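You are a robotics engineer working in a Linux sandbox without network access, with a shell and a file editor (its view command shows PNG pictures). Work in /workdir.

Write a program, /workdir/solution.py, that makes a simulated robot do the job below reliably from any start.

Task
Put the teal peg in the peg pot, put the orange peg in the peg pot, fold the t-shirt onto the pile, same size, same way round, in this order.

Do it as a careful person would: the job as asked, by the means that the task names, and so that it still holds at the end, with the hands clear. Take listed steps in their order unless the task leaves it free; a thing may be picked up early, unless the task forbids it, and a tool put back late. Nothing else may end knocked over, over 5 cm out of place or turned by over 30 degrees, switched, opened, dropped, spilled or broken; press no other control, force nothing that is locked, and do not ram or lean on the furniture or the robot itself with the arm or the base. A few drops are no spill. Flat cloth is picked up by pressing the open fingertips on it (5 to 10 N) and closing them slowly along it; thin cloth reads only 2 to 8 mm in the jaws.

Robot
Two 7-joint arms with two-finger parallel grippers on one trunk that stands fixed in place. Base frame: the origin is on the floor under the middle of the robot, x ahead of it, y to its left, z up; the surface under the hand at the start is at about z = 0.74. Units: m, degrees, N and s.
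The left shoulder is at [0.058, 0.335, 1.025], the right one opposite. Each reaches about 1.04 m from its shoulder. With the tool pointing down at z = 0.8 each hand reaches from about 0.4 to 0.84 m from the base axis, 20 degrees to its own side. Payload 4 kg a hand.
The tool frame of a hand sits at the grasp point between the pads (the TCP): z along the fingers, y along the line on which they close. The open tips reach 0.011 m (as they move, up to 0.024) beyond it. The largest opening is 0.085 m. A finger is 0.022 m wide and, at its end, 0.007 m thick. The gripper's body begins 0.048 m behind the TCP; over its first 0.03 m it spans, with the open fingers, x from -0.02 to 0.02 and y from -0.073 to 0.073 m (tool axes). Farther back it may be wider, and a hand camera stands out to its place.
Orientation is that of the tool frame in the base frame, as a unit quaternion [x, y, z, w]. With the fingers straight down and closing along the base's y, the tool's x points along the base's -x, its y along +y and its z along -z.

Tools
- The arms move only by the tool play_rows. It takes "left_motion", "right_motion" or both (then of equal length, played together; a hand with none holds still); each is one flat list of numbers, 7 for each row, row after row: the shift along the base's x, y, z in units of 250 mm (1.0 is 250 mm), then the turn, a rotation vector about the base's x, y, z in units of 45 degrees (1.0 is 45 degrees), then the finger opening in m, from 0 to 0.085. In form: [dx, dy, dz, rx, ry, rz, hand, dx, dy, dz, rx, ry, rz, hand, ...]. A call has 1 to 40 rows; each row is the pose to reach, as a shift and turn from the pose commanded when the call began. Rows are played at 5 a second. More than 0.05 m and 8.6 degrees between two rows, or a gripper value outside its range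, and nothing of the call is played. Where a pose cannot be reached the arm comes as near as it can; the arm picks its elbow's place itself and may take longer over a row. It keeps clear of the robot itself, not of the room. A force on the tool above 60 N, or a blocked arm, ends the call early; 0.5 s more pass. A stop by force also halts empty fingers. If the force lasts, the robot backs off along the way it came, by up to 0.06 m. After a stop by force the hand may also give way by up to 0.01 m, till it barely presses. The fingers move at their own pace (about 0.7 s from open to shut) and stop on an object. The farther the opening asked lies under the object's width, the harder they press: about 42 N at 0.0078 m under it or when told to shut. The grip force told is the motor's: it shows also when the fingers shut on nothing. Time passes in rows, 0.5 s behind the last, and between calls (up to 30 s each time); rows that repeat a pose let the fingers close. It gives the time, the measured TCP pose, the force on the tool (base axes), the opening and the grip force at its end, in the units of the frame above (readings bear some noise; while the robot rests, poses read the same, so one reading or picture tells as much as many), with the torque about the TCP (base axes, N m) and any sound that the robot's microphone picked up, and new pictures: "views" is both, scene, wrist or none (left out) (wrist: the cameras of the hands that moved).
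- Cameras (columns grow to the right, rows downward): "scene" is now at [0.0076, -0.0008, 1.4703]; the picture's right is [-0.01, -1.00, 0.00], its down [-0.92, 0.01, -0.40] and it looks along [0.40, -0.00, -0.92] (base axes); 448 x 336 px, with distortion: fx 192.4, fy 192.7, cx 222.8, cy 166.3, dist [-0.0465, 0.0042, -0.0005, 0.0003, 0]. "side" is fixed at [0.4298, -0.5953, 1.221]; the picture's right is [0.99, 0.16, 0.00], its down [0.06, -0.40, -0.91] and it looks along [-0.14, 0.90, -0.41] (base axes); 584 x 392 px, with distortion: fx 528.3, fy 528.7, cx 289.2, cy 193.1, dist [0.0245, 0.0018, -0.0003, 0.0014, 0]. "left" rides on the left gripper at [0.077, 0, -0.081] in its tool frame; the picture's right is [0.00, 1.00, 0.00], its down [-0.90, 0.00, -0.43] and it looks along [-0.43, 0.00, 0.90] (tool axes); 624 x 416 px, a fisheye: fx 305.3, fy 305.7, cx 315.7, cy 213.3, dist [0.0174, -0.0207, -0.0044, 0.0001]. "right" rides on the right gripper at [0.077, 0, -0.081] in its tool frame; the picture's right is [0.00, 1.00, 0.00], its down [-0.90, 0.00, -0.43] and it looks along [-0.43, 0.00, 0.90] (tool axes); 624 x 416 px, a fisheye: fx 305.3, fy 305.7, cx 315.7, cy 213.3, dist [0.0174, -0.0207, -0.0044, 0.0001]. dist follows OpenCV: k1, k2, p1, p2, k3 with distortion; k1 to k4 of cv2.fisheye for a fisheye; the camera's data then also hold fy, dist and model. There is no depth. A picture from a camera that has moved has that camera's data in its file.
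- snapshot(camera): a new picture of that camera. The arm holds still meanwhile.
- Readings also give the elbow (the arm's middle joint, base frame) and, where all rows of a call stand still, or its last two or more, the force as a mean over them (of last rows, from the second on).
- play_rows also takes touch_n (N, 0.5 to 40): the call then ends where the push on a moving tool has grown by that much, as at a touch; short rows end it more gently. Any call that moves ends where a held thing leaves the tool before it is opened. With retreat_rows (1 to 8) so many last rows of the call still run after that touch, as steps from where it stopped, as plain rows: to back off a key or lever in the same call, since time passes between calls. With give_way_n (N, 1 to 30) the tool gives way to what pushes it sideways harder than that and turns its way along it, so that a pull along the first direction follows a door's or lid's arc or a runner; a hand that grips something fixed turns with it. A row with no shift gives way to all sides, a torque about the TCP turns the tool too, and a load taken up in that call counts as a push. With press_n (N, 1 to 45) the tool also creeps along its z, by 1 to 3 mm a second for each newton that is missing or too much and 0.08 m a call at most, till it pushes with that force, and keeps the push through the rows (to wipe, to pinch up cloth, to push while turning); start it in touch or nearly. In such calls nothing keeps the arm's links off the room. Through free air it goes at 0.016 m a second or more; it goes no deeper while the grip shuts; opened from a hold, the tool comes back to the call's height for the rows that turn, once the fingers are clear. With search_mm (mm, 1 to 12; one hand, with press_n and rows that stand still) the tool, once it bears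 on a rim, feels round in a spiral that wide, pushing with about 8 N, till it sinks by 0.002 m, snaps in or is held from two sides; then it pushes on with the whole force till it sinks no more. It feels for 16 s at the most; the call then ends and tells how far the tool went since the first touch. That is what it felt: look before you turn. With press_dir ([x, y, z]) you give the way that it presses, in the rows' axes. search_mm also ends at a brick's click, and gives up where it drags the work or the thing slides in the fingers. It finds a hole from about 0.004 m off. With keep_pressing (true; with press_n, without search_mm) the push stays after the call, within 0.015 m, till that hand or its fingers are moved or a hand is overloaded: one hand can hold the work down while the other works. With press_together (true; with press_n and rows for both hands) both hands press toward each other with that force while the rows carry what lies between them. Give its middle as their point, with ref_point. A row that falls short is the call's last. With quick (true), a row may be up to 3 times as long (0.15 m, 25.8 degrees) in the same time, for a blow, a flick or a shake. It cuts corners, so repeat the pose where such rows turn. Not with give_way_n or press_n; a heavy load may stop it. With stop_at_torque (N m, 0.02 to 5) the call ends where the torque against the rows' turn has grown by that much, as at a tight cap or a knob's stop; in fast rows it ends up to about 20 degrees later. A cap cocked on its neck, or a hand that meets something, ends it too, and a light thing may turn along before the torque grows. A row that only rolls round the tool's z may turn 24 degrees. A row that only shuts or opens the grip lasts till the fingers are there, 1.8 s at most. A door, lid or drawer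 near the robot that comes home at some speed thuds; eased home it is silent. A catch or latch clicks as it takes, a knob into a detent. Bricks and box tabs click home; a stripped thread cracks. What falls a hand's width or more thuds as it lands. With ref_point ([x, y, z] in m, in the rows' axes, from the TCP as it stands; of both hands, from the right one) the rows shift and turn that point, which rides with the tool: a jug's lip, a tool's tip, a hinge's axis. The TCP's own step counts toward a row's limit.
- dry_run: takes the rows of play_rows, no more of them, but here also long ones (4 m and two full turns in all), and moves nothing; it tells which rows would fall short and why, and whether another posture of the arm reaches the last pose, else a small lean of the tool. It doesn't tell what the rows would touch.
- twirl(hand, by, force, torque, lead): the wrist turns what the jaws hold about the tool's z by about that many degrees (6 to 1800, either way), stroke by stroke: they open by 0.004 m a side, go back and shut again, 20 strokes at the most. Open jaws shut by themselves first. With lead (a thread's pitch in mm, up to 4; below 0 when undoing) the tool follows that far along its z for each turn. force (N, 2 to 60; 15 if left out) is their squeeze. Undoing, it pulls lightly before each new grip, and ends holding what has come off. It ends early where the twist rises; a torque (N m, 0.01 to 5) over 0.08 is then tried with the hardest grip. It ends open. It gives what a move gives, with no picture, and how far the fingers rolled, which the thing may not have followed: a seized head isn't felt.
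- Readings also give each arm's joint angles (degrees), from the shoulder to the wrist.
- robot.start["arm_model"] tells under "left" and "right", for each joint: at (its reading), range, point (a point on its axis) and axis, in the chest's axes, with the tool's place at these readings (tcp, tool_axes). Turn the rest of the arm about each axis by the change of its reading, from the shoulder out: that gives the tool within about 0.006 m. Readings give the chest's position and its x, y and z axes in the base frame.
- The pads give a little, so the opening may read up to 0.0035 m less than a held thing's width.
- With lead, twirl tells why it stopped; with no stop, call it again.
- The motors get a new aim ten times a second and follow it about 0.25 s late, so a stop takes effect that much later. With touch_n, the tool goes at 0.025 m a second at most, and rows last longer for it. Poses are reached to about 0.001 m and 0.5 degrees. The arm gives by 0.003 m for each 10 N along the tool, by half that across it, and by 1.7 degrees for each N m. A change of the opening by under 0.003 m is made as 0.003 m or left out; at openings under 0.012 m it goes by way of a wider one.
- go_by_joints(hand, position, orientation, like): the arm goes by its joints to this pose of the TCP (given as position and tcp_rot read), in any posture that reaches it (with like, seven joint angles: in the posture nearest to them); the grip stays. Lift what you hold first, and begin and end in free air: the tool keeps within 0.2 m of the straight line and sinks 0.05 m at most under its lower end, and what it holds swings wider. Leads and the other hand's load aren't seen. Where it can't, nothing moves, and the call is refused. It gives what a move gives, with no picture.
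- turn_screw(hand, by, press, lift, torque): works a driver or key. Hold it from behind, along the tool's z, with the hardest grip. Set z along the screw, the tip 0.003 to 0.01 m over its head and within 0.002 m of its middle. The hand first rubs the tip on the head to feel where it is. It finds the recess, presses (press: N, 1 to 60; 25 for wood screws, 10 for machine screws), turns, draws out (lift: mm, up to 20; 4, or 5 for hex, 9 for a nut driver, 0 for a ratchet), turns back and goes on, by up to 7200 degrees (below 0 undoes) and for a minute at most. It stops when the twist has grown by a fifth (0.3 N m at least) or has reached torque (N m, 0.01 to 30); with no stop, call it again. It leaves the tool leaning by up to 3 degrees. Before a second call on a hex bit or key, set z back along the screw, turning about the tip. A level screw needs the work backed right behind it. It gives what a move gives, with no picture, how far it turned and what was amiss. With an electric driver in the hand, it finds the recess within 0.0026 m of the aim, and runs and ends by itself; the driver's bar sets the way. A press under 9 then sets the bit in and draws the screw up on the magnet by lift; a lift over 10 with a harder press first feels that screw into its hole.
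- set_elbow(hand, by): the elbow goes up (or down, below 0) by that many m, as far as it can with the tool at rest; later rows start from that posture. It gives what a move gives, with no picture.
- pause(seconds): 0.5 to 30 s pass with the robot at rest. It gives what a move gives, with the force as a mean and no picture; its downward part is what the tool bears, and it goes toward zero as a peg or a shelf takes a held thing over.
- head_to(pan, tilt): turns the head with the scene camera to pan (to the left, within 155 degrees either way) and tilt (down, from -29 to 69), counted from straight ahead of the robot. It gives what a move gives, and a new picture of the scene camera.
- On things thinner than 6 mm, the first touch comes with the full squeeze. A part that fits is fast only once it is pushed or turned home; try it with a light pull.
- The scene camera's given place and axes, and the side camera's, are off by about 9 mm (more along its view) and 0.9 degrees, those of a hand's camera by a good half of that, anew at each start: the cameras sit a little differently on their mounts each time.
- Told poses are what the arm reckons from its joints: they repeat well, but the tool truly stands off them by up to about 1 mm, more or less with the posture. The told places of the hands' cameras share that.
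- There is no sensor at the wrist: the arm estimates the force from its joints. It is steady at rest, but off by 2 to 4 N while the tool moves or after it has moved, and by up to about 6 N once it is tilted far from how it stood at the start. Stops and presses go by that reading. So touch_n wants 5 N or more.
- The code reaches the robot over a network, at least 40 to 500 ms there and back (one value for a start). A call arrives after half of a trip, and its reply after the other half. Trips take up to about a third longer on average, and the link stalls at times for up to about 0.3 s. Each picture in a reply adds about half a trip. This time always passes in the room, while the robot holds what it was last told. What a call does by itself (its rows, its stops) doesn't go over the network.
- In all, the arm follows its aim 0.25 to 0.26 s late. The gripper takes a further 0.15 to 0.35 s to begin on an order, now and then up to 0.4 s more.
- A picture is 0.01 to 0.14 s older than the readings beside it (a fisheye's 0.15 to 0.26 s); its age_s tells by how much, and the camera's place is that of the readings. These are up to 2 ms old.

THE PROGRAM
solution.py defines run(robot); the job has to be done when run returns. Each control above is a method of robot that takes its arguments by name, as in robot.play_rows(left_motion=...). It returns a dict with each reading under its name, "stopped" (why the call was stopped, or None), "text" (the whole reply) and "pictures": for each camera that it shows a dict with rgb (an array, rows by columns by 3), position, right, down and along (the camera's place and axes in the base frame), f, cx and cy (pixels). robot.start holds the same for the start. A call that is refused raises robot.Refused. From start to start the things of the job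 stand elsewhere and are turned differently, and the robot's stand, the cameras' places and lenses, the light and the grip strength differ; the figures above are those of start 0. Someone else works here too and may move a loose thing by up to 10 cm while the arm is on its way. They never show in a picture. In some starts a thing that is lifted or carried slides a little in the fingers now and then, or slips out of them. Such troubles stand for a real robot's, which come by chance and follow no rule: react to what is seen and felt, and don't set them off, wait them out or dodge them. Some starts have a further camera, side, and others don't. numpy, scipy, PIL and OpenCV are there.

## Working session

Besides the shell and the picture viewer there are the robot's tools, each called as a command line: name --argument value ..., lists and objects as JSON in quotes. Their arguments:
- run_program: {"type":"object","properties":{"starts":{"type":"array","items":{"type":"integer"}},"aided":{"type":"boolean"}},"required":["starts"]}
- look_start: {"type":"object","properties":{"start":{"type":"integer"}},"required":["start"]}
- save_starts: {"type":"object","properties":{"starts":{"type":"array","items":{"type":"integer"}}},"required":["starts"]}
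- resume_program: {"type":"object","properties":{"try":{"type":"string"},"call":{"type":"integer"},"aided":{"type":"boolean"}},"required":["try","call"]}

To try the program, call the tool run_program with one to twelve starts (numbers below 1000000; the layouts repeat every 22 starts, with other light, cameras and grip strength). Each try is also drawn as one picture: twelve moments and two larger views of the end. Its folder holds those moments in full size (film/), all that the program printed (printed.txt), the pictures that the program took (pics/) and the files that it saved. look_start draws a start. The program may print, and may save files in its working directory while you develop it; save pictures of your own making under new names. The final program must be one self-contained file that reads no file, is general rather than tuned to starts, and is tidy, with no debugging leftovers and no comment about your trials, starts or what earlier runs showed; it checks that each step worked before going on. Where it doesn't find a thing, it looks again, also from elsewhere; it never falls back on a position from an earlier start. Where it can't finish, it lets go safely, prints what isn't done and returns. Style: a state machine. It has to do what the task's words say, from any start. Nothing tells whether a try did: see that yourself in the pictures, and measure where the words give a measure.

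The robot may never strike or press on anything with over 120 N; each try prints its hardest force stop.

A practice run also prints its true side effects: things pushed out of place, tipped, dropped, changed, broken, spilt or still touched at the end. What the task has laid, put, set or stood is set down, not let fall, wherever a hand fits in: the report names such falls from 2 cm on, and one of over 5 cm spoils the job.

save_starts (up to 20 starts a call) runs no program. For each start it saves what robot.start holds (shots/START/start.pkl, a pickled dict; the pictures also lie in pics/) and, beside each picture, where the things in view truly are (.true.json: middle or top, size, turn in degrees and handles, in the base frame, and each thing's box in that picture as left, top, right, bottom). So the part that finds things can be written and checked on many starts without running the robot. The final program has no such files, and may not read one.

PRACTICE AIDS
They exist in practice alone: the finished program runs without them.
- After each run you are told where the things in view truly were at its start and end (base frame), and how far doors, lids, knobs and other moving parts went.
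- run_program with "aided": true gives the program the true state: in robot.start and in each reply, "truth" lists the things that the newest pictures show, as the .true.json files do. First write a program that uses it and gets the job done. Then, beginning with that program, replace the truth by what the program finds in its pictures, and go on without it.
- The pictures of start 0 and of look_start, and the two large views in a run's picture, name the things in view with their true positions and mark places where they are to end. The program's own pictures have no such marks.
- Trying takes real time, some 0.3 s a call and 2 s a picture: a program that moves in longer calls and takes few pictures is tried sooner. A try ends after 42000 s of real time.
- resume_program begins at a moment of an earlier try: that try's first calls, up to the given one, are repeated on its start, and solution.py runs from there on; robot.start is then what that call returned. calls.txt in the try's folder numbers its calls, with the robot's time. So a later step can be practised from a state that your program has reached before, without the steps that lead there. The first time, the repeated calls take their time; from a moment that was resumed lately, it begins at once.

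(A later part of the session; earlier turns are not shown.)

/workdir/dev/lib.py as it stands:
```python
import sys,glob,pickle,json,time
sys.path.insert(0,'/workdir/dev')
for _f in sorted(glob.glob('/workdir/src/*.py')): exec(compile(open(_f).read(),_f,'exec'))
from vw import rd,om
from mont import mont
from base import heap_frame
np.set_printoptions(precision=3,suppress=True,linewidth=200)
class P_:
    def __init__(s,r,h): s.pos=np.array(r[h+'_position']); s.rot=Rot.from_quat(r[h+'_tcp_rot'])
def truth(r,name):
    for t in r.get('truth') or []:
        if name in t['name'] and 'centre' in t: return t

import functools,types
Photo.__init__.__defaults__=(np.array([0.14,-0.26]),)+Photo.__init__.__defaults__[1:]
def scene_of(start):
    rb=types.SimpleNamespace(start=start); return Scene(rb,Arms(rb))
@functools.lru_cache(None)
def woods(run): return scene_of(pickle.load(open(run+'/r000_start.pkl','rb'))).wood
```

```bash
cd /workdir && cat dev/foot.py dev/var.py; ls dev runs | head -150
```

```text
# ---- development harness
import time, os, re, sys, pickle, traceback
T0 = time.time()
N = int(re.search(r"start(\d+)", os.getcwd()).group(1))
LOG = open('log.txt', 'w')
TAG = ['init']; CNT = [0]
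def log(*a):
    print(*a, file=LOG, flush=True)
class Spy:
    def __init__(s, robot):
        s.r = robot; s.start = robot.start; s.Refused = robot.Refused
    def __getattr__(s, name):
        f = getattr(s.r, name)
        def g(**k):
            CNT[0] += 1
            try: r = f(**k)
            except s.Refused as e:
                log(CNT[0], TAG[0], name, 'REFUSED', e); raise
            n = max([len(k[m]) // 7 for m in ('left_motion', 'right_motion') if m in k], default=0)
            who = sys._getframe(1); chain = []
            while who and len(chain) < 6:
                chain.append(who.f_code.co_name); who = who.f_back
            chain = [c for c in chain if c not in ('play', 'move', 'g', 'run', '<lambda>', 'w')][:2]
            if 'left_position' in r:
                log(f"{CNT[0]} [+{time.time()-T0:.0f}] {TAG[0]} {'<'.join(chain)} {name} n{n} t{r['time_s']} {r['stopped'] or ''}",
                    *[f"| {h[0]} {np.round(r[h+'_position'],3).tolist()} F{r[h+'_wrist_force']} w{r[h+'_gripper_width']} j{np.round(r[h+'_joint angles']).astype(int).tolist()}" for h in HANDS if name != 'play_rows' or h + '_motion' in k])
            for l in r['text'].split('\n'):
                if not re.match(r'(time_s|left_|right_|left joints|right joints|chest|head pan)', l): log('     !', l[:300])
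            if r.get('pictures'):
                for t in r.get('truth') or []:
                    if 'yellow' in t['name'] and 'own_corners' in t: log('      TRUE own', t['own_corners'], 'neck', t['neck'], 'open', t['lies_open'], 'top', t['top_z'], 'corners', t['corners']); break
                pickle.dump(r, open(f'r{CNT[0]:03d}_{TAG[0]}.pkl', 'wb'))
            return r
        return g
def _wrap_state(name):
    f = getattr(Job, name)
    def w(self):
        TAG[0] = name; log('==', name); return f(self)
    w.__name__ = name; setattr(Job, name, w)
for _n, _v in list(vars(Job).items()):
    if callable(_v) and hasattr(_v, '__code__') and _v.__code__.co_argcount == 1 and _n != 'run': _wrap_state(_n)
_carry = Handling.carry
def carry(self, *a, **k):
    ok = _carry(self, *a, **k)
    if SNAP and 'side' in self.arms.robot.start['pictures']: self.arms.robot.snapshot(camera='side')
    if SNAP and 'stack' in TAG[0]: self.arms.robot.snapshot(camera='scene')
    return ok
Handling.carry = carry
_pinch = Handling.pinch
def pinch(self, poses, *a, **k):
    c = CNT[0] + 1; ok = _pinch(self, poses, *a, **k)
    log('    PINCH', dict(tag=TAG[0], call=c, hands={h: (p.tips.round(4).tolist(), round(float(p.yaw), 1), float(p.grip), float(self.arms.width(h)) * bool(ok)) for h, p in ((h, g.pose) for h, g in (ok or poses).items())}))
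    return ok
Handling.pinch = pinch
def _spy_result(cls, name):
    f = getattr(cls, name)
    def w(self, *a, **k):
        v = f(self, *a, **k)
        d = lambda fr: dict(origin=np.round(fr.origin, 4).tolist(), angle=round(float(fr.angle), 1))
        if isinstance(v, Frame): log('   ', name, d(v))
        elif isinstance(v, Box): log('   ', name, a[0], d(v.frame), round(v.length, 3), round(v.width, 3))
        elif isinstance(v, Spread): log('   ', name, d(v.frame), 'len', round(v.length, 3), 'area', round(v.outline.area, 4))
        pickle.dump({h: self.offset[h] for h in HANDS}, open('offsets.pkl', 'wb'))
        return v
    setattr(cls, name, w)
for _n in ('lane', 'search', 'spread'): _spy_result(Scene, _n)
def resume(robot, batch, call, state):
    d = f'/workdir/runs/{batch}_start{N}'
    first = pickle.load(open(d + '/r000_start.pkl', 'rb')); pickle.dump(first, open('r000_start.pkl', 'wb'))
    spy = Spy(robot); spy.start = {**first, **robot.start}; CNT[0] = call
    job = Job(spy); scene = job.scene; spy.start = first; scene.wood = Job(spy).scene.wood
    scene.offset = pickle.load(open(d + '/offsets.pkl', 'rb')); scene.clarity = both(lambda h: 1.0)
    scene.table = find_table(Photo(first['pictures']['scene'], scene.wood['scene']))
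    keep = {}
    for l in open(d + '/log.txt'):
        m = re.match(r'(\d+) \[', l)
        if m and int(m.group(1)) > call: break
        m = re.match(r' +(search \w+|spread) (\{.*\}) (?:len )?(\S+) (?:area )?(\S+)', l)
        if m: keep[m.group(1)] = l; f = eval(m.group(2)); keep[m.group(1), 0] = Box(Frame(np.array(f['origin']), f['angle']), float(m.group(3)), float(m.group(4)))
    for k, l in keep.items():
        if isinstance(k, str): log(l.rstrip())
    scene.pile, scene.pot = keep['search pile', 0], keep['search pot', 0]; scene.mat = scene.pot
    scene.roughly.update(pile=scene.pile.centre, pot=scene.pot.centre)
    b = keep['spread', 0]
    pickle.dump(robot.start, open(f'r{call:03d}_resumed.pkl', 'wb')); pickle.dump(scene.offset, open('offsets.pkl', 'wb'))
    if all(h in robot.start['pictures'] for h in HANDS):
        job.shirt = Spread(find_shirt([scene.photo(h) for h in HANDS], b.frame.point(b.length / 2, 0), CLOTH), b.frame)
        job.shirt = job.shirt.centred(*((0.52, 0.92) if 'side' in state or 'smooth' in state else (0.15, 0.8))) if state != 'fold_second_side' else job.shirt
    job.survey = getattr(job, state)
    try: job.run()
    except Stuck as reason: print('Stuck:', reason)
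_run = run
def run(robot):
    P.update(VAR.get(N, {})); log(P)
    try:
        if N in RESUME: return resume(robot, *RESUME[N])
        pickle.dump(robot.start, open('r000_start.pkl', 'wb'))
        _run(Spy(robot))
    except Exception:
        log(traceback.format_exc()); print(traceback.format_exc()[-300:])
SNAP = True
RESUME = {}
_S = dict(how="side", half_sweep=0.05, half_drop=0.022, half_arc=0.55, line_hem=0.0)
VAR = {94: dict(), 95: dict(bag_bite=.03, bag_open=.034, gap=.018), 99: dict(bag_scoop=True, cuff_sweep=.045), 90: dict(bow=.8, gap=.035),
       82: dict(bow=.98, drag=.015, hem_arc=.55), 84: dict(bag_lean=35, hem_sweep=.04), 97: dict(bag_bite=.046, bag_open=.05, cuff_sweep=.045),
       92: dict(two=True), 88: dict(two=True, bag_lean=20, gap=.018, hem_arc=.55), 79: dict(two=True, bow=.8, cuff_sweep=.045),
       98: dict(_S), 104: dict(_S, sl=.135, sr=.135)}
dev:
allpics.py
base.py
build.sh
dbg.py
e1.py
e2.py
e3.py
exp.py
fake.py
fake2.py
fakeres.py
fin.py
folds.py
foot.py
kin.py
lib.py
looks.py
mont.py
pins.py
sides.py
v1.py
v2.py
v3.py
var.py
vw.py

runs:
002_start1
004_start2
005_start2
005_start4
005_start6
005_start7
006_start0
006_start13
006_start19
006_start2
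006_start24
006_start28
006_start29
006_start30
006_start6
006_start7
006_start8
006_start9
007_start44
007_start45
007_start46
007_start47
007_start48
007_start49
007_start53
007_start55
007_start56
007_start62
007_start63
007_start65
008_start66
008_start67
008_start68
008_start69
008_start70
008_start71
008_start72
008_start73
008_start74
008_start75
008_start76
008_start77
009_start78
009_start79
009_start81
009_start82
009_start83
009_start84
009_start85
009_start86
009_start88
009_start89
009_start90
009_start91
010_start79
011_start91
012_start100
012_start101
012_start103
012_start104
012_start92
012_start93
012_start94
012_start95
012_start96
012_start97
012_start98
012_start99
013_start104
013_start79
013_start82
013_start84
013_start88
013_start90
013_start92
013_start94
013_start95
013_start97
013_start98
013_start99
```

```bash
cd /workdir && cat dev/looks.py dev/folds.py dev/fin.py dev/fake2.py | head -220; cat runs/013_start104/log.txt | cut -c1-260 | tail -75
```

```text
# fused top-down views of every two-handed look of a batch:  looks.py BATCH [starts] [tags] [res]
import sys; sys.path.insert(0,'/workdir/dev')
from lib import *
import os
def photos(run,r):
    off=pickle.load(open(f'{run}/offsets.pkl','rb')); out=[]
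    for h in HANDS:
        if h in r['pictures']:
            p=P_(r,h); out.append(Photo(r['pictures'][h],woods(run)[h],off[h],p.pos+p.rot.apply([0.011,0,tip_reach(min(.085,r[h+'_gripper_width']))])))
    return out
def fuse(phs,c,half=0.27,res=0.002,z=0.744):
    xs=np.arange(c[0]+half,c[0]-half,-res);ys=np.arange(c[1]+half,c[1]-half,-res); X,Y=np.meshgrid(xs,ys,indexing='ij'); P3=np.dstack([X,Y,np.full_like(X,z)])
    im=np.zeros(X.shape+(3,),np.uint8); best=np.full(X.shape,9.)
    for ph in phs:
        uv=ph.project(P3).astype(np.float32); I=cv2.remap(np.ascontiguousarray(ph.data['rgb'][...,::-1]),uv[...,0],uv[...,1],cv2.INTER_CUBIC)
        d=np.hypot(X-ph.position[0],Y-ph.position[1])+3*~ph.shows(ph.clear,P3); k=d<best; im[k]=I[k]; best[k]=d[k]
    px=lambda q:np.round(np.stack([c[1]+half-np.asarray(q)[...,1],c[0]+half-np.asarray(q)[...,0]],-1)/res).astype(np.int32)
    for x in np.arange(0,1.3,.05):
        for y in np.arange(-1,1,.05): cv2.circle(im,tuple(px([x,y])),0,(255,0,0),-1)
    return im,px
if __name__=='__main__':
    b=sys.argv[1]; starts=eval(sys.argv[2]); tags=sys.argv[3].split(','); res=float(sys.argv[4]); cols=int(sys.argv[5]); mx=int(sys.argv[6]) if len(sys.argv)>6 else 1
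    half=float(os.environ.get('HALF',.27)); ims=[];lab=[]
    for n in starts:
        run=glob.glob(f'/workdir/runs/{b}_start{n}*')[0]
        for tag in tags:
            k=0
            for f in sorted(glob.glob(f'{run}/r*_{tag}*.pkl')):
                r=pickle.load(open(f,'rb'))
                if not('left' in r['pictures'] and 'right' in r['pictures'] or tag=='inspect' and 'right' in r['pictures']): continue
                phs=photos(run,r); s=truth(r,'yellow'); c=np.array(s['centre'][:2]) if s else np.mean([p.position[:2] for p in phs],0)
                im,px=fuse(phs,c,half,res,0.8 if tag=='inspect' else .744); o=find_shirt(phs,c,0.8 if tag=='inspect' else CLOTH)
                if o is not None and os.environ.get('OUT'): cv2.polylines(im,[px(o.points)],True,(255,0,0),1)
                if s:
                    for q in s['own_corners']+[s['neck']]: cv2.circle(im,tuple(px(q[:2])),2,(0,0,255),-1)
                ims.append(im);lab.append(f"{n} {os.path.basename(f)[1:-4][:14]}"); k+=1
                if k>=mx: break
            for _ in range(mx-k): ims.append(np.zeros((10,10,3),np.uint8));lab.append('')
    cv2.imwrite('/workdir/tmp/a.png',mont(ims,cols,lab))
# fold lines after each side fold: folds.py BATCH [starts]
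import sys; sys.path.insert(0,'/workdir/dev')
from looks import *
import re
def spreads(run):
    out=[];tag='';call=0
    for l in open(run+'/log.txt'):
        if l.startswith('=='): tag=l.split()[1]
        m=re.match(r'(\d+) \[',l)
        if m: call=int(m.group(1))
        m=re.match(r' +spread (\{.*\}) len (\S+)',l)
        if m:
            fs=glob.glob(f'{run}/r{call:03d}_*.pkl')
            if not fs: continue
            r=pickle.load(open(fs[0],'rb')); f=eval(m.group(1)); fr=Frame(np.array(f['origin']),f['angle'])
            out.append((tag,Spread(find_shirt(photos(run,r),fr.point(float(m.group(2))/2,0),CLOTH),fr),truth(r,'yellow'),r))
    return out
if __name__=='__main__':
  for n in eval(sys.argv[2]):
    run=f'/workdir/runs/{sys.argv[1]}_start{n}'; S=spreads(run); Pn=eval(open(run+'/log.txt').readline())
    flat=[s for s in S if s[0] in('turn_over','smooth_out')][-1]; c=flat[1].centred(.52,.92); fr=c.frame
    o=f"{n} seq{int(Pn.get('seq',0))} b{Pn['bite']} len {c.length:.3f} w {c.width(.52,.92):.3f} area {c.outline.area:.4f} neck {np.round(fr.local(flat[2]['neck'][:2]),3)} z{flat[2]['neck'][2]}"
    for t,s,tr,r in S:
        if 'side' in t:
            sp=Spread(s.outline,fr); sg=1 if 'first' in t else -1; oc=fr.local(np.array(tr['own_corners'])[:,:2])
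            o+=f" | {[int(sp.side(sg,a)*1000) for a in (.06,.13,.22,.32,.41)]} hem {int(1000*sg*oc[0 if sg>0 else 1,1])} cuff {int(1000*sg*oc[3 if sg>0 else 2,1])}"
    print(o)
# true measures after each stage: fin.py BATCH [starts] tags
import sys; sys.path.insert(0,'/workdir/dev')
from lib import *
for n in eval(sys.argv[2]):
    out=[]
    for tag in sys.argv[3].split(','):
        fs=[f for f in sorted(glob.glob(f'/workdir/runs/{sys.argv[1]}_start{n}/r*_{tag}*.pkl'))]
        for f in fs[::-1]:
            r=pickle.load(open(f,'rb')); s=truth(r,'yellow')
            if s and 'right' in r['pictures']:
                C=np.array(s['corners'])[:,:2]; e=np.linalg.norm(C-np.roll(C,1,0),axis=1)
                out.append(f"{tag}: top {s['top_z']:.3f} open {s['lies_open']} edges {np.round(e,3).tolist()}"); break
    print(n,' | '.join(out))
# offline stand-in: kinematics + flat rendering + scripted cloth
import sys,pickle,json,os,copy,io,contextlib,traceback
sys.path.insert(0,'/workdir/dev')
import numpy as np,cv2
from scipy.spatial.transform import Rotation as Rot
from kin import Kin
from base import heap_frame
H=('left','right')
def u(a): return np.array([np.cos(np.radians(a)),np.sin(np.radians(a))])
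def place(o,a,P): P=np.asarray(P,float); return np.asarray(o)[:2]+P[:,:1]*u(a)+P[:,1:]*u(a+90)
def rect(o,a,l,w): return place(o,a,[(l/2,w/2),(-l/2,w/2),(-l/2,-w/2),(l/2,-w/2)])
def sym(h): return h+[(a,-l) for a,l in h[::-1]]
HEAP=[(0.008,0.117),(-0.04,0.115),(-0.09,0.095),(-0.09,0.07),(-0.11,0.02),(-0.09,-0.04),(-0.05,-0.08),(0,-0.105),(0.033,-0.111),(0.1,-0.04),(0.11,0.02),(0.09,0.05),(0.015,0.06)]
LAY1=sym([(-0.2,0.155),(0,0.155),(-0.005,0.215),(0.02,0.21),(0.075,0.135),(0.11,0.045)])
FLAT=sym([(0,0.045),(0.012,0.06),(0.042,0.135),(0.13,0.222),(0.195,0.17),(0.185,0.155),(0.435,0.155)])
def segd(a,b,c,d):
    t=np.linspace(0,1,9)[:,None];P=a+(b-a)*t;v=d-c;s=np.clip((P-c)@v/max(v@v,1e-12),0,1)[:,None]
    return np.linalg.norm(P-c-s*v,axis=1).min()
PILES=pickle.load(open('/workdir/tmp/world.pkl','rb'))
class Fake:
    class Refused(Exception): pass
    def __init__(s,n):
        s.start=pickle.load(open(f'/workdir/shots/{n}/start.pkl','rb')); s.W=copy.deepcopy(PILES[n%22])
        s.K={h:Kin(s.start,h) for h in H}; s.q={h:s.K[h].q0.copy() for h in H}
        s.cmd={h:(np.array(s.start[h+'_position']),Rot.from_quat(s.start[h+'_tcp_rot'])) for h in H}
        s.g={h:0.085 for h in H}; s.held={h:None for h in H}; s.t=0; s.stage=0; s.awake=0; s.calls=0; s.npics=0
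        s.cloth=place(*s.W['heap'],HEAP); s.cz=0.744; s.rays={}; s.tag=''; s.stat={}; s.info={}; s.head=s.start['head pan, tilt']
    def worst(s,k,v):
        d=s.stat.setdefault(s.tag,{}); 
        if v<d.get(k,9e9): d[k]=v; s.info[s.tag,k]=f"(c{s.calls} "+' '.join(f'{np.round(s.cmd[h][0],2)}' if k!='lim' else f'{np.degrees(s.q[h]).round().astype(int)}' for h in H)+')'
    def caps(s,h):
        p,R,_,P=s.K[h].fk(s.q[h]); z=R[:,2]; w=s.g[h]/2+0.025
        return [(P[1],P[3],.046),(P[3],P[5],.046),(P[5],p-.12*z,.046),(p-.12*z,p-.07*z,.038),(p-.05*z+R[:,1]*(w-.01),p-.05*z-R[:,1]*(w-.01),.02),(p-.04*z,p+.012*z,.012),(p+R@[.077,0,-.09],p+R@[.04,0,-.1],.02)]
    def check(s):
        C={h:s.caps(h) for h in H}
        s.worst('arms',min(segd(a,b,c,d)-r-r2 for a,b,r in C['left'] for c,d,r2 in C['right']))
        for h in H:
            s.worst('lim',np.degrees(np.minimum(s.q[h]-s.K[h].lim[:,0],s.K[h].lim[:,1]-s.q[h])[[0,1,2,4,5,6]].min()))
            s.worst('-j3',-abs(np.degrees(s.q[h][2])))
            for i,(a,b,r) in enumerate(C[h][2:]):
                P=np.linspace(a,b,5)
                if i!=3: s.worst('table',P[:,2].min()-r-0.74)
                for k,(l,w,top) in (('pot',(.12,.1,.786)),('pile',(.26,.21,.791))):
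                    if i==3 and (k=='pot' and 'peg' in s.tag or k=='pile' and s.tag.startswith('stack')): continue
                    o,an=s.W[k]; L=np.abs((P[:,:2]-o)@np.array([u(an),u(an+90)]).T)-[l/2,w/2]
                    s.worst(k,np.linalg.norm(np.maximum(np.c_[L,P[:,2]-top],0),axis=1).min()-r)
    def tips(s,h): return s.cmd[h][0]+s.cmd[h][1].apply([0,0,.024])
    def reply(s,cams,text=''):
        r={'stopped':None,'text':text,'time_s':round(s.t,1),'pictures':{}}; s.calls+=1
        for h in H:
            r[h+'_position']=s.cmd[h][0].tolist(); r[h+'_tcp_rot']=s.cmd[h][1].as_quat().tolist(); r[h+'_wrist_force']=[0,0,0];r[h+'_grasp_force']=0
            r[h+'_gripper_width']=s.g[h] if s.g[h]>0 or not s.held[h] else (0.003 if s.held[h][0]=='cloth' else 0.0187); r[h+'_joint angles']=np.degrees(s.q[h]).round(1).tolist()
        if os.environ.get('V'): sys.stderr.write(f"{s.tag[:14]:14s} "+' | '.join(f"{np.round(s.cmd[h][0],2)} {np.degrees(s.q[h]).round().astype(int)}" for h in H)+'\n')
        for c in cams: r['pictures'][c]=s.render(c); s.npics+=1
        return r
    def render(s,c):
        p=dict(s.start['pictures'][c])
        if c=='scene':
            A=Rot.from_euler('ZY',[s.head[0],s.head[1]],degrees=True).as_matrix(); p['right'],p['down'],p['along']=-A[:,1],-A[:,2],A[:,0]
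        else:
            pos,R=s.cmd[c]; p['position']=pos+R.apply([.077,0,-.081]); p['right'],p['down'],p['along']=R.apply([[0,1,0],[-.9028,0,-.4301],[-.4301,0,.9028]])
        hh,ww=p['rgb'].shape[:2]
        if c not in s.rays:
            Km=np.array([[p['f'],0,p['cx']],[0,p['fy'],p['cy']],[0,0,1.]]);px=np.dstack(np.meshgrid(np.arange(ww),np.arange(hh))).reshape(-1,1,2).astype(float)
            f=(cv2.fisheye.undistortPoints if p['model']=='fisheye' else cv2.undistortPoints)(px,Km,np.array(p['dist'],float))[:,0]; s.rays[c]=np.c_[np.clip(f,-10,10),np.ones(len(f))].astype(np.float32)
        d=s.rays[c]@np.array([p['right'],p['down'],p['along']],np.float32); d=d[:,:2]/np.minimum(d[:,2:],-0.05)
        im=np.full((hh,ww,3),115,np.uint8)
        def paint(poly,z,col):
            lo=poly.min(0)-.01;res=max(0.0007,np.ptp(poly,axis=0).max()/700);M=np.zeros(tuple((np.ptp(poly,axis=0)[::-1]/res+.02/res).astype(int)+2),np.uint8);cv2.fillPoly(M,[np.round((poly-lo)/res).astype(np.int32)],1)
            g=((np.array(p['position'][:2])-lo+d*(z-p['position'][2]))/res).astype(np.float32).reshape(hh,ww,2)
            im[cv2.remap(M,g[...,0],g[...,1],cv2.INTER_NEAREST)>0]=col
        W=s.W
        paint(rect(*W['table'],.8,1.2),.74,(184,160,123)); paint(rect(*W['mat'],.14,.24),.746,(110,125,140))
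        paint(rect(*W['pile'],.218,.178),.782,(70,110,190)); paint(rect(W['pile'][0]-.07*u(W['pile'][1]),0,.03,.03),.791,(200,50,60))
        paint(rect(*W['pot'],.12,.1),.786,(170,25,35))
        for k,col in (('teal',(30,150,160)),('orange',(235,120,50))):
            if not any(v and v[0]==k for v in s.held.values()): paint(rect(*W[k],.076,.02),.753,col)
        paint(s.cloth,s.cz,(215,190,55)); p['rgb']=im; return p
    def released(s,T):
        s.stage+=1
        if len(T)==2: m=(T['left']+T['right'])[:2]/2; d=T['left']-T['right']; a=np.degrees(np.arctan2(d[1],d[0]))-90
        t=s.tag
        if t=='spread_by_cuffs': s.cloth=place(m,a,LAY1); return
        if t in('turn_over','smooth_out'): s.o=m-u(a)*(0.41 if t=='turn_over' else 0.065); s.a=a; s.loc=np.array(FLAT)
        if t=='fold_first_side': s.loc[:,1]=np.minimum(s.loc[:,1],.095)
        if t=='fold_second_side': s.loc[:,1]=np.maximum(s.loc[:,1],-.095)
        if t.startswith('fold_across'):
            if (m-s.o)@u(s.a)>.229: s.loc[:,0]=np.where(s.loc[:,0]>.229,.229,.458-s.loc[:,0])
            else: s.loc[:,0]=np.minimum(s.loc[:,0],.229)
        if t.startswith('stack'): s.cloth=rect(*s.W['pile'],.229,.19); s.cz=.797
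        else: s.cloth=place(s.o,s.a,s.loc)
    def play_rows(s,views=None,**k):
        M={h:np.array(k[h+'_motion']).reshape(-1,7) for h in H if h+'_motion' in k}; n=len(list(M.values())[0]); assert 1<=n<=40 and all(len(m)==n for m in M.values())
        O=dict(s.cmd); text=''; stop=None
        for i in range(n):
            rel={}
            for h,m in M.items():
                p=O[h][0]+m[i,:3]*.25; R=Rot.from_rotvec(m[i,3:6]*45,degrees=True)*O[h][1]
                d=np.linalg.norm(p-s.cmd[h][0]);a=np.degrees((R*s.cmd[h][1].inv()).magnitude()); assert d<=.05 and a<=8.6,(d,a)
                s.q[h],e,er=s.K[h].step(s.q[h],p,R.as_matrix()); s.cmd[h]=(p,R)
                s.worst('-err',-e)
                if m[i,6]==0 and s.g[h]>0:
                    t=s.tips(h)
                    for c in ('teal','orange'):
                        if np.linalg.norm(t[:2]-s.W[c][0])<.03: s.held[h]=(c,R.inv().apply(np.r_[s.W[c][0],.753]-p),R.inv().apply(np.r_[u(s.W[c][1]),0]))
                    if not s.held[h] and t[2]<.8 and cv2.pointPolygonTest(s.cloth.astype(np.float32),tuple(t[:2]),True)>-.013: s.held[h]=('cloth',)
                    s.t+=.7
                if m[i,6]>0 and s.held[h]:
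                    if s.held[h][0]=='cloth': rel[h]=s.tips(h)
                    else: v=R.apply(s.held[h][2]); s.W[s.held[h][0]]=((p+R.apply(s.held[h][1]))[:2],np.degrees(np.arctan2(v[1],v[0])))
                    s.held[h]=None
                s.g[h]=m[i,6]
            if rel: s.released(rel); s.awake+=1.5
            s.check(); s.t+=.2
            if any(v and v[0]=='cloth' for v in s.held.values()): s.awake+=.2
        s.t+=.75
        if any(v and v[0]=='cloth' for v in s.held.values()): s.awake+=1.1
        return s.reply({'wrist':list(M),'both':list(M)+['scene'],'scene':['scene'],None:[]}[views],text)
    def go_by_joints(s,hand,position,orientation,like):
        R=Rot.from_quat(orientation); s.q[hand]=s.K[hand].step(np.radians(like),np.array(position),R.as_matrix(),iters=30)[0]; s.cmd[hand]=(np.array(position),R); s.t+=4; s.worst('unwind',1)
        return s.reply([])
    def head_to(s,pan,tilt): s.head=(pan,tilt); s.t+=1.5; return s.reply(['scene'])
    def pause(s,seconds): s.t+=seconds; return s.reply([])
def one(n,patch):
    G={'__name__':'sol'}; import glob,types
    m=types.ModuleType('sol'); sys.modules['sol']=m; G=m.__dict__
    for f in sorted(glob.glob('/workdir/src/*.py')): exec(compile(open(f).read(),f,'exec'),G)
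    G['Photo'].commonest_tint=lambda *a:np.array([.137,-.256])
    G['mount_offset']=lambda *a:(np.zeros(3),0.5)
    G['log']=lambda *a:print(*a) if 'SHORT' in a[0] else None; G['TAG']=['']
    if patch: G['P'].update(patch)
    R=Fake(n); J=G['Job']
    for name in [k for k,v in vars(J).items() if callable(v) and v.__code__.co_argcount==1 and k not in('run','__init__')]:
        def w(f,name=name):
            def g(self): R.tag=name; return f(self)
            g.__name__=name; return g
        setattr(J,name,w(getattr(J,name)))
    o=io.StringIO()
    with contextlib.redirect_stdout(o):
        try: G['run'](R)
        except Exception: print(traceback.format_exc()[-700:])
64 [+2363] fold_first_side pinch<pinch play_rows n19 t198.7  | l [0.734, -0.006, 0.797] F[-0.5, 0.6, 1.6] w0.03 j[26, 63, -11, 53, 25, 49, -40]
65 [+2396] fold_first_side pinch<pinch play_rows n2 t200.0  | l [0.734, -0.006, 0.767] F[0.4, 0.1, 5.4] w0.03 j[26, 65, -10, 54, 25, 45, -41]
66 [+2476] fold_first_side pinch<pinch play_rows n2 t202.9  | l [0.734, -0.007, 0.768] F[1.0, -0.6, 5.9] w0.0036 j[26, 65, -10, 54, 25, 46, -41]
    TRY fold_first_side 0 {'left': (0.0036, 4)}
    PINCH {'tag': 'fold_first_side', 'call': 64, 'hands': {'left': ([0.7414, -0.0061, 0.7423], 176.7, 0.03, 0.0036)}}
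67 [+2621] fold_first_side carry<carry play_rows n12 t207.1  | l [0.732, -0.096, 0.773] F[-0.4, -0.9, 2.9] w0.0032 j[34, 73, -9, 33, 23, 58, -42] | r [0.446, -0.125, 0.774] F[1.2, 2.2, 1.3] w0.0029 j[22, 37, -6, 119, 6, 14, -56]
     ! taken
      TRUE own [[0.77, -0.095, 0.752], [0.765, -0.286, 0.756], [0.464, -0.354, 0.741], [0.438, -0.124, 0.745]] neck [0.348, -0.137, 0.742] open 0.75 top 0.77 corners [[0.417, -0.322, 0.748], [0.769, -0.293, 0.749], [0.778, -0.058, 0.752], [0.37, -0.041, 0.752]
69 [+2705] fold_first_side release<fold_side play_rows n4 t210.2  | l [0.729, -0.125, 0.823] F[0.4, 0.8, 0.7] w0.0304 j[36, 69, -9, 34, 23, 58, -43] | r [0.444, -0.155, 0.826] F[-0.4, 2.9, 1.2] w0.03 j[15, 29, -10, 120, 5, 21, -51]
70 [+2714] fold_first_side fold_side<fold_first_side play_rows n8 t213.6  | l [0.728, -0.123, 0.92] F[0.5, -0.6, 1.3] w0.0304 j[36, 61, -8, 36, 22, 60, -43] | r [0.424, -0.241, 0.863] F[-0.4, 1.4, -0.1] w0.03 j[-26, 23, -41, 130, 24, 17, 4]
71 [+2728] fold_first_side look<spread play_rows n20 t218.5  | l [0.568, -0.023, 1.018] F[0.9, -1.6, 0.1] w0.0848 j[34, 46, -2, 42, 1, 91, -122] | r [0.553, -0.264, 1.017] F[-0.6, 1.3, 0.9] w0.0852 j[-1, 28, -14, 76, 6, 77, -106]
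      TRUE own [[0.764, -0.127, 0.755], [0.765, -0.286, 0.756], [0.464, -0.354, 0.741], [0.442, -0.13, 0.75]] neck [0.348, -0.137, 0.742] open 0.74 top 0.774 corners [[0.417, -0.322, 0.748], [0.769, -0.293, 0.749], [0.778, -0.065, 0.754], [0.37, -0.042, 0.753]
    spread {'origin': [0.3298, -0.1306], 'angle': -3.3} len 0.454 area 0.1091
== fold_second_side
72 [+2736] fold_second_side rest<make_way_for play_rows n9 t222.1  | r [0.349, -0.52, 1.06] F[-3.0, 2.6, 0.7] w0.0852 j[-90, 16, -70, 97, 15, 78, -15]
73 [+2745] fold_second_side unwind<rest go_by_joints n0 t226.4  | l [0.568, -0.023, 1.018] F[0.6, -1.5, 1.7] w0.0848 j[34, 46, -2, 42, 1, 91, -122] | r [0.35, -0.52, 1.06] F[-0.4, 0.3, 0.7] w0.0852 j[-36, 6, -3, 98, 1, 76, 0]
74 [+2756] fold_second_side pinch<pinch play_rows n19 t231.3  | l [0.446, -0.33, 0.794] F[0.1, -0.4, 1.4] w0.0304 j[55, 70, -21, 38, 26, 62, -27]
75 [+2767] fold_second_side pinch<pinch play_rows n2 t232.7  | l [0.447, -0.332, 0.767] F[0.8, 0.1, 4.4] w0.0307 j[56, 74, -20, 32, 26, 65, -26]
76 [+2803] fold_second_side pinch<pinch play_rows n2 t234.6  | l [0.449, -0.331, 0.767] F[1.0, 1.1, 8.0] w0.0029 j[56, 74, -20, 32, 26, 64, -26]
    TRY fold_second_side 0 {'left': (0.0029, 7)}
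    PINCH {'tag': 'fold_second_side', 'call': 74, 'hands': {'left': ([0.451, -0.3353, 0.7408], 136.7, 0.03, 0.0029)}}
77 [+2849] fold_second_side fold_side<fold_second_side play_rows n4 t236.3  | l [0.44, -0.325, 0.771] F[-0.5, -1.4, 2.1] w0.0029 j[63, 59, -3, 73, 43, 20, -58]
78 [+2955] fold_second_side pinch<pinch play_rows n15 t240.4  | r [0.736, -0.289, 0.795] F[-0.4, 3.2, -0.7] w0.0304 j[2, 52, -4, 78, 11, 30, -17]
79 [+2996] fold_second_side pinch<pinch play_rows n2 t241.7  | r [0.736, -0.29, 0.768] F[-0.9, 2.4, 5.1] w0.0304 j[2, 54, -4, 79, 12, 27, -17]
80 [+3163] fold_second_side pinch<pinch play_rows n2 t247.8  | r [0.737, -0.288, 0.768] F[-0.5, 3.0, 6.4] w0.0036 j[2, 54, -4, 78, 12, 28, -17]
    TRY fold_second_side 0 {'right': (0.0036, 7)}
    PINCH {'tag': 'fold_second_side', 'call': 78, 'hands': {'right': ([0.7444, -0.2904, 0.7423], 176.7, 0.03, 0.0036)}}
81 [+3271] fold_second_side carry<carry play_rows n12 t251.9  | l [0.463, -0.139, 0.786] F[0.2, -0.6, 2.2] w0.0029 j[44, 51, -10, 80, 14, 40, -77] | r [0.744, -0.226, 0.773] F[0.5, 2.6, 2.1] w0.0036 j[10, 56, -1, 74, 11, 32, -22]
     ! taken
      TRUE own [[0.769, -0.134, 0.755], [0.772, -0.228, 0.766], [0.475, -0.151, 0.765], [0.443, -0.129, 0.749]] neck [0.351, -0.137, 0.742] open 0.52 top 0.78 corners [[0.338, -0.19, 0.742], [0.78, -0.245, 0.745], [0.786, -0.073, 0.754], [0.375, -0.042, 0.754]
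83 [+3353] fold_second_side release<fold_side play_rows n4 t255.1  | l [0.465, -0.109, 0.839] F[0.0, 0.3, 0.3] w0.0295 j[41, 44, -12, 83, 13, 44, -74] | r [0.746, -0.196, 0.823] F[-0.1, 1.6, 1.5] w0.0304 j[12, 52, -3, 70, 12, 39, -25]
84 [+3361] fold_second_side fold_side<fold_second_side play_rows n8 t257.6  | l [0.454, -0.033, 0.864] F[-0.6, -2.3, -0.2] w0.0295 j[24, 35, -28, 102, 32, 32, -26] | r [0.747, -0.196, 0.92] F[-1.5, 2.0, -0.3] w0.0304 j[12, 46, -4, 64, 11, 51, -22]
85 [+3377] fold_second_side look<spread play_rows n20 t262.5  | l [0.563, -0.023, 1.018] F[-1.0, -1.3, -0.4] w0.0852 j[35, 46, -1, 43, 1, 91, -122] | r [0.55, -0.264, 1.018] F[-0.3, 2.1, 0.8] w0.0848 j[17, 27, 15, 78, -7, 76, -95]
      TRUE own [[0.764, -0.129, 0.754], [0.767, -0.197, 0.755], [0.479, -0.146, 0.77], [0.44, -0.109, 0.75]] neck [0.35, -0.132, 0.742] open 0.48 top 0.798 corners [[0.339, -0.185, 0.742], [0.763, -0.244, 0.748], [0.782, -0.068, 0.753], [0.372, -0.035, 0.752]]
    spread {'origin': [0.334, -0.1308], 'angle': -3.3} len 0.445 area 0.0704
== fold_across_collar
86 [+3397] fold_across_collar pinch<pinch play_rows n25 t269.1  | l [0.383, -0.03, 0.794] F[-0.8, -0.3, 1.5] w0.04 j[15, 47, -42, 105, 37, 34, 20] | r [0.36, -0.189, 0.793] F[-0.3, 1.9, 1.5] w0.04 j[13, 29, -2, 133, -35, 17, -78]
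87 [+3415] fold_across_collar pinch<pinch play_rows n2 t270.5  | l [0.384, -0.03, 0.765] F[0.5, 0.8, 5.7] w0.0404 j[17, 50, -38, 106, 39, 30, 19] | r [0.361, -0.188, 0.765] F[-1.0, 2.4, 6.0] w0.0404 j[9, 34, -8, 134, -38, 10, -74]
88 [+3575] fold_across_collar pinch<pinch play_rows n2 t276.6  | l [0.385, -0.031, 0.766] F[1.1, 0.6, 7.6] w0.0036 j[17, 49, -38, 106, 40, 29, 18] | r [0.363, -0.188, 0.766] F[1.5, 1.6, 11.0] w0.0065 j[8, 34, -8, 133, -38, 10, -73]
    TRY fold_across_collar 0 {'left': (0.0036, 6), 'right': (0.0065, 10)}
    PINCH {'tag': 'fold_across_collar', 'call': 86, 'hands': {'left': ([0.3833, -0.0357, 0.7397], 84.5, 0.04, 0.0036), 'right': ([0.3604, -0.1835, 0.7397], 84.5, 0.04, 0.0065)}}
89 [+3706] fold_across_collar carry<carry play_rows n14 t280.3  | l [0.731, -0.062, 0.786] F[-1.6, 1.2, 1.2] w0.0032 j[15, 76, -46, 34, 36, 64, 59] | r [0.729, -0.223, 0.787] F[-1.1, 2.1, 2.4] w0.0053 j[8, 63, 11, 51, -23, 66, -89]
     ! taken
      TRUE own [[0.757, -0.122, 0.754], [0.765, -0.19, 0.755], [0.621, -0.152, 0.753], [0.69, -0.14, 0.764]] neck [0.722, -0.169, 0.768] open 0.25 top 0.783 corners [[0.562, -0.209, 0.751], [0.766, -0.238, 0.743], [0.774, -0.059, 0.753], [0.578, -0.044, 0.757]
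91 [+3776] fold_across_collar release<fold_across_collar play_rows n5 t282.8  | l [0.776, -0.064, 0.836] F[0.5, 0.1, 0.4] w0.0304 j[13, 73, -47, 35, 36, 56, 60] | r [0.777, -0.229, 0.836] F[-2.2, 1.5, 0.7] w0.03 j[6, 67, 11, 32, -23, 78, -93]
92 [+3796] fold_across_collar look<spread play_rows n27 t289.1  | l [0.653, 0.0, 1.016] F[-0.2, -0.9, 0.4] w0.0852 j[25, 51, -16, 35, 13, 87, -118] | r [0.664, -0.258, 1.018] F[0.3, 1.8, -0.3] w0.0852 j[13, 44, 18, 46, -12, 91, -96]
      TRUE own [[0.757, -0.121, 0.753], [0.767, -0.187, 0.755], [0.62, -0.151, 0.752], [0.689, -0.138, 0.766]] neck [0.762, -0.173, 0.753] open 0.26 top 0.783 corners [[0.562, -0.209, 0.75], [0.765, -0.239, 0.753], [0.774, -0.058, 0.752], [0.575, -0.045, 0.766
    spread {'origin': [0.5572, -0.1273], 'angle': -5.5} len 0.222 area 0.0369
== stack_level
93 [+3806] stack_level rest<make_way_for play_rows n15 t294.5  | l [0.35, 0.52, 1.06] F[-0.3, 0.3, 0.8] w0.0852 j[-45, 6, -13, 98, 1, 76, 0]
94 [+3817] stack_level look<close_in play_rows n12 t297.8  | r [0.588, -0.497, 1.065] F[-0.5, 2.0, -0.7] w0.0852 j[-17, 35, 2, 55, -2, 90, 2]
      TRUE own [[0.757, -0.121, 0.753], [0.767, -0.187, 0.755], [0.62, -0.151, 0.752], [0.689, -0.138, 0.766]] neck [0.762, -0.173, 0.753] open 0.26 top 0.783 corners [[0.562, -0.209, 0.75], [0.765, -0.239, 0.753], [0.774, -0.058, 0.752], [0.575, -0.045, 0.766
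    search pile {'origin': [0.6022, -0.5019], 'angle': 2.2} 0.228 0.191
95 [+3841] stack_level pinch<pinch play_rows n18 t303.8  | l [0.695, -0.059, 0.797] F[-0.7, 0.1, 1.0] w0.0492 j[21, 67, -27, 45, 23, 58, -33] | r [0.681, -0.225, 0.796] F[-1.1, 2.0, -0.6] w0.0504 j[2, 56, -5, 65, -7, 57, -8]
96 [+3859] stack_level pinch<pinch play_rows n2 t305.2  | l [0.695, -0.06, 0.768] F[-2.8, 0.7, 2.1] w0.0492 j[21, 69, -26, 46, 23, 55, -33] | r [0.681, -0.224, 0.766] F[-1.7, 2.2, 0.8] w0.0508 j[2, 58, -5, 66, -8, 54, -7]
97 [+3938] stack_level pinch<pinch play_rows n8 t307.7  | l [0.696, -0.079, 0.769] F[-0.1, 2.2, 9.3] w0.0072 j[14, 70, -34, 52, 18, 46, -27] | r [0.686, -0.208, 0.768] F[-0.7, -1.0, 14.6] w0.0072 j[-6, 60, -14, 68, -14, 50, 2]
    TRY stack_level 0 {'left': (0.0072, 8), 'right': (0.0072, 15)}
    PINCH {'tag': 'stack_level', 'call': 95, 'hands': {'left': ([0.6995, -0.0644, 0.7434], 173.8, 0.05, 0.0072), 'right': ([0.6819, -0.2204, 0.7414], 173.8, 0.05, 0.0072)}}
    SHORT 0.0 [array([ 13., -51.]), array([ 14., -53.]), array([ 15., -54.]), array([ 15., -54.])]
98 [+4100] stack_level carry<carry play_rows n17 t312.8  | l [0.588, -0.43, 0.927] F[-1.5, -1.1, 1.8] w0.0065 j[39, 73, -39, 32, 11, 33, -46] | r [0.598, -0.568, 0.932] F[0.0, 3.3, 2.1] w0.0065 j[-44, 59, -19, 42, -14, 96, 34]
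     ! taken
      TRUE own [[0.657, -0.463, 0.884], [0.678, -0.534, 0.893], [0.539, -0.527, 0.864], [0.601, -0.491, 0.885]] neck [0.673, -0.515, 0.885] open 0.2 top 0.934 corners [[0.486, -0.427, 0.873], [0.501, -0.59, 0.864], [0.682, -0.579, 0.917], [0.655, -0.417, 0.898
     ! taken
      TRUE own [[0.657, -0.463, 0.884], [0.678, -0.534, 0.892], [0.539, -0.527, 0.865], [0.601, -0.491, 0.885]] neck [0.673, -0.515, 0.885] open 0.2 top 0.934 corners [[0.486, -0.427, 0.874], [0.501, -0.59, 0.865], [0.682, -0.579, 0.917], [0.655, -0.417, 0.898
101 [+4246] stack_level carry<carry play_rows n8 t316.5  | l [0.619, -0.428, 0.816] F[-2.1, -0.3, 5.5] w0.0065 j[37, 84, -45, 32, 11, 21, -34] | r [0.628, -0.567, 0.822] F[-0.3, 2.2, 3.1] w0.0065 j[-40, 75, -17, 29, -13, 98, 35]
     ! taken
      TRUE own [[0.685, -0.467, 0.802], [0.7, -0.528, 0.795], [0.556, -0.53, 0.801], [0.623, -0.491, 0.81]] neck [0.694, -0.516, 0.798] open 0.22 top 0.831 corners [[0.505, -0.426, 0.808], [0.516, -0.592, 0.803], [0.697, -0.591, 0.797], [0.676, -0.408, 0.792]]
     ! taken
      TRUE own [[0.685, -0.467, 0.802], [0.7, -0.528, 0.795], [0.556, -0.53, 0.801], [0.623, -0.491, 0.81]] neck [0.694, -0.516, 0.798] open 0.22 top 0.831 corners [[0.505, -0.426, 0.808], [0.516, -0.592, 0.803], [0.697, -0.591, 0.797], [0.676, -0.408, 0.792]]
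104 [+4372] stack_level release<stack_level play_rows n5 t320.4  | l [0.615, -0.368, 0.877] F[0.0, -1.7, 1.8] w0.0304 j[28, 73, -44, 52, 9, 15, -35] | r [0.627, -0.627, 0.88] F[0.2, 1.9, -0.3] w0.0304 j[-45, 68, -18, 32, -13, 94, 39]
105 [+4389] stack_level rest<stack_level play_rows n24 t326.9  | l [0.35, 0.52, 1.061] F[0.0, 0.3, 0.3] w0.0852 j[-65, 8, -36, 97, 5, 77, -4]
== inspect
106 [+4398] inspect look<inspect play_rows n9 t329.6  | r [0.591, -0.499, 1.084] F[-0.8, 1.2, 2.3] w0.0852 j[-20, 36, -5, 50, 3, 95, -1]
      TRUE own [[0.686, -0.464, 0.801], [0.701, -0.538, 0.804], [0.556, -0.531, 0.8], [0.624, -0.493, 0.81]] neck [0.699, -0.523, 0.798] open 0.24 top 0.831 corners [[0.502, -0.427, 0.807], [0.513, -0.592, 0.798], [0.705, -0.594, 0.8], [0.682, -0.411, 0.802]]
107 [+4406] inspect rest<inspect play_rows n7 t333.0  | l [0.349, 0.521, 1.06] F[-0.2, 1.3, 1.8] w0.0852 j[-65, 8, -36, 97, 5, 77, -4] | r [0.35, -0.52, 1.06] F[-0.7, 1.2, -0.6] w0.0852 j[-34, 6, -1, 98, 0, 76, 1]
```

```bash
cd /workdir && HALF=0.26 python dev/looks.py 013 "[79,82,84,88,90,92,94,95,98,99,104]" smooth_out,fold_first,fold_second 0.0022 9 1 && python dev/folds.py 013 "[79,82,84,88,90,92,94,95,98,99,104]"; cat runs/013_start104/printed.txt | head; ls runs/013_start104 | head -50
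```

```text
79 seq0 b0.027 len 0.439 w 0.318 area 0.1412 neck [ 0.011 -0.016] z0.742 | [90, 91, 94, 88, 78] hem 39 cuff -36 | [79, 86, 96, 99, 100] hem 51 cuff 9
82 seq0 b0.027 len 0.420 w 0.315 area 0.1326 neck [0.012 0.   ] z0.742 | [107, 104, 102, 89, 76] hem -4 cuff 14 | [89, 88, 86, 84, 81] hem 12 cuff -21
84 seq0 b0.027 len 0.432 w 0.324 area 0.1405 neck [0.016 0.003] z0.742 | [93, 94, 93, 92, 88] hem 23 cuff -40 | [84, 86, 86, 86, 83] hem 25 cuff -17
88 seq0 b0.027 len 0.437 w 0.326 area 0.1418 neck [ 0.007 -0.001] z0.742 | [92, 90, 91, 94, 89] hem 14 cuff -46 | [92, 91, 94, 94, 90] hem 41 cuff 18
90 seq0 b0.027 len 0.420 w 0.326 area 0.1365 neck [0.007 0.003] z0.742 | [93, 89, 84, 83, 75] hem 9 cuff -27 | [89, 90, 89, 93, 88] hem 19 cuff -9
92 seq0 b0.027 len 0.436 w 0.321 area 0.1402 neck [ 0.009 -0.009] z0.742 | [97, 97, 95, 91, 90] hem 18 cuff -17 | [90, 93, 94, 89, 81] hem 56 cuff 26
94 seq0 b0.027 len 0.434 w 0.317 area 0.1401 neck [ 0.008 -0.004] z0.742 | [91, 89, 91, 89, 84] hem 17 cuff -51 | [88, 93, 94, 91, 86] hem 31 cuff 59
95 seq0 b0.027 len 0.424 w 0.315 area 0.1352 neck [0.02  0.005] z0.742 | [85, 87, 88, 87, 84] hem 26 cuff -22 | [93, 94, 96, 93, 77] hem 44 cuff -26
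98 seq0 b0.027 len 0.434 w 0.324 area 0.1456 neck [0.003 0.004] z0.742 | [90, 86, 85, 88, 84] hem 19 cuff -77 | [89, 93, 95, 97, 94] hem 53 cuff -6
99 seq0 b0.027 len 0.442 w 0.320 area 0.1433 neck [ 0.008 -0.006] z0.742 | [96, 97, 96, 93, 92] hem 16 cuff -29 | [86, 89, 89, 93, 95] hem 48 cuff -8
104 seq0 b0.027 len 0.438 w 0.321 area 0.1392 neck [ 0.009 -0.013] z0.742 | [94, 94, 96, 96, 92] hem 29 cuff 6 | [62, 64, 62, 69, 86] hem 40 cuff 6
on pile [-0.10362748 -0.09642605] [0.11352713 0.09183739] 0.22781396934592668 0.19065148662374692 0.03543567003482161
calls.txt
film
film.png
log.txt
offsets.pkl
pics
printed.txt
r000_start.pkl
r004_survey.pkl
r005_survey.pkl
r007_survey.pkl
r008_put_teal_peg.pkl
r017_put_teal_peg.pkl
r018_put_orange_peg.pkl
r027_put_orange_peg.pkl
r028_put_orange_peg.pkl
r030_spread_by_cuffs.pkl
r035_spread_by_cuffs.pkl
r037_spread_by_cuffs.pkl
r040_spread_by_cuffs.pkl
r045_turn_over.pkl
r047_turn_over.pkl
r049_turn_over.pkl
r054_smooth_out.pkl
r056_smooth_out.pkl
r058_smooth_out.pkl
r068_fold_first_side.pkl
r071_fold_first_side.pkl
r082_fold_second_side.pkl
r085_fold_second_side.pkl
r090_fold_across_collar.pkl
r092_fold_across_collar.pkl
r094_stack_level.pkl
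r099_stack_level.pkl
r100_stack_level.pkl
r102_stack_level.pkl
r103_stack_level.pkl
r106_inspect.pkl
solution.py
```

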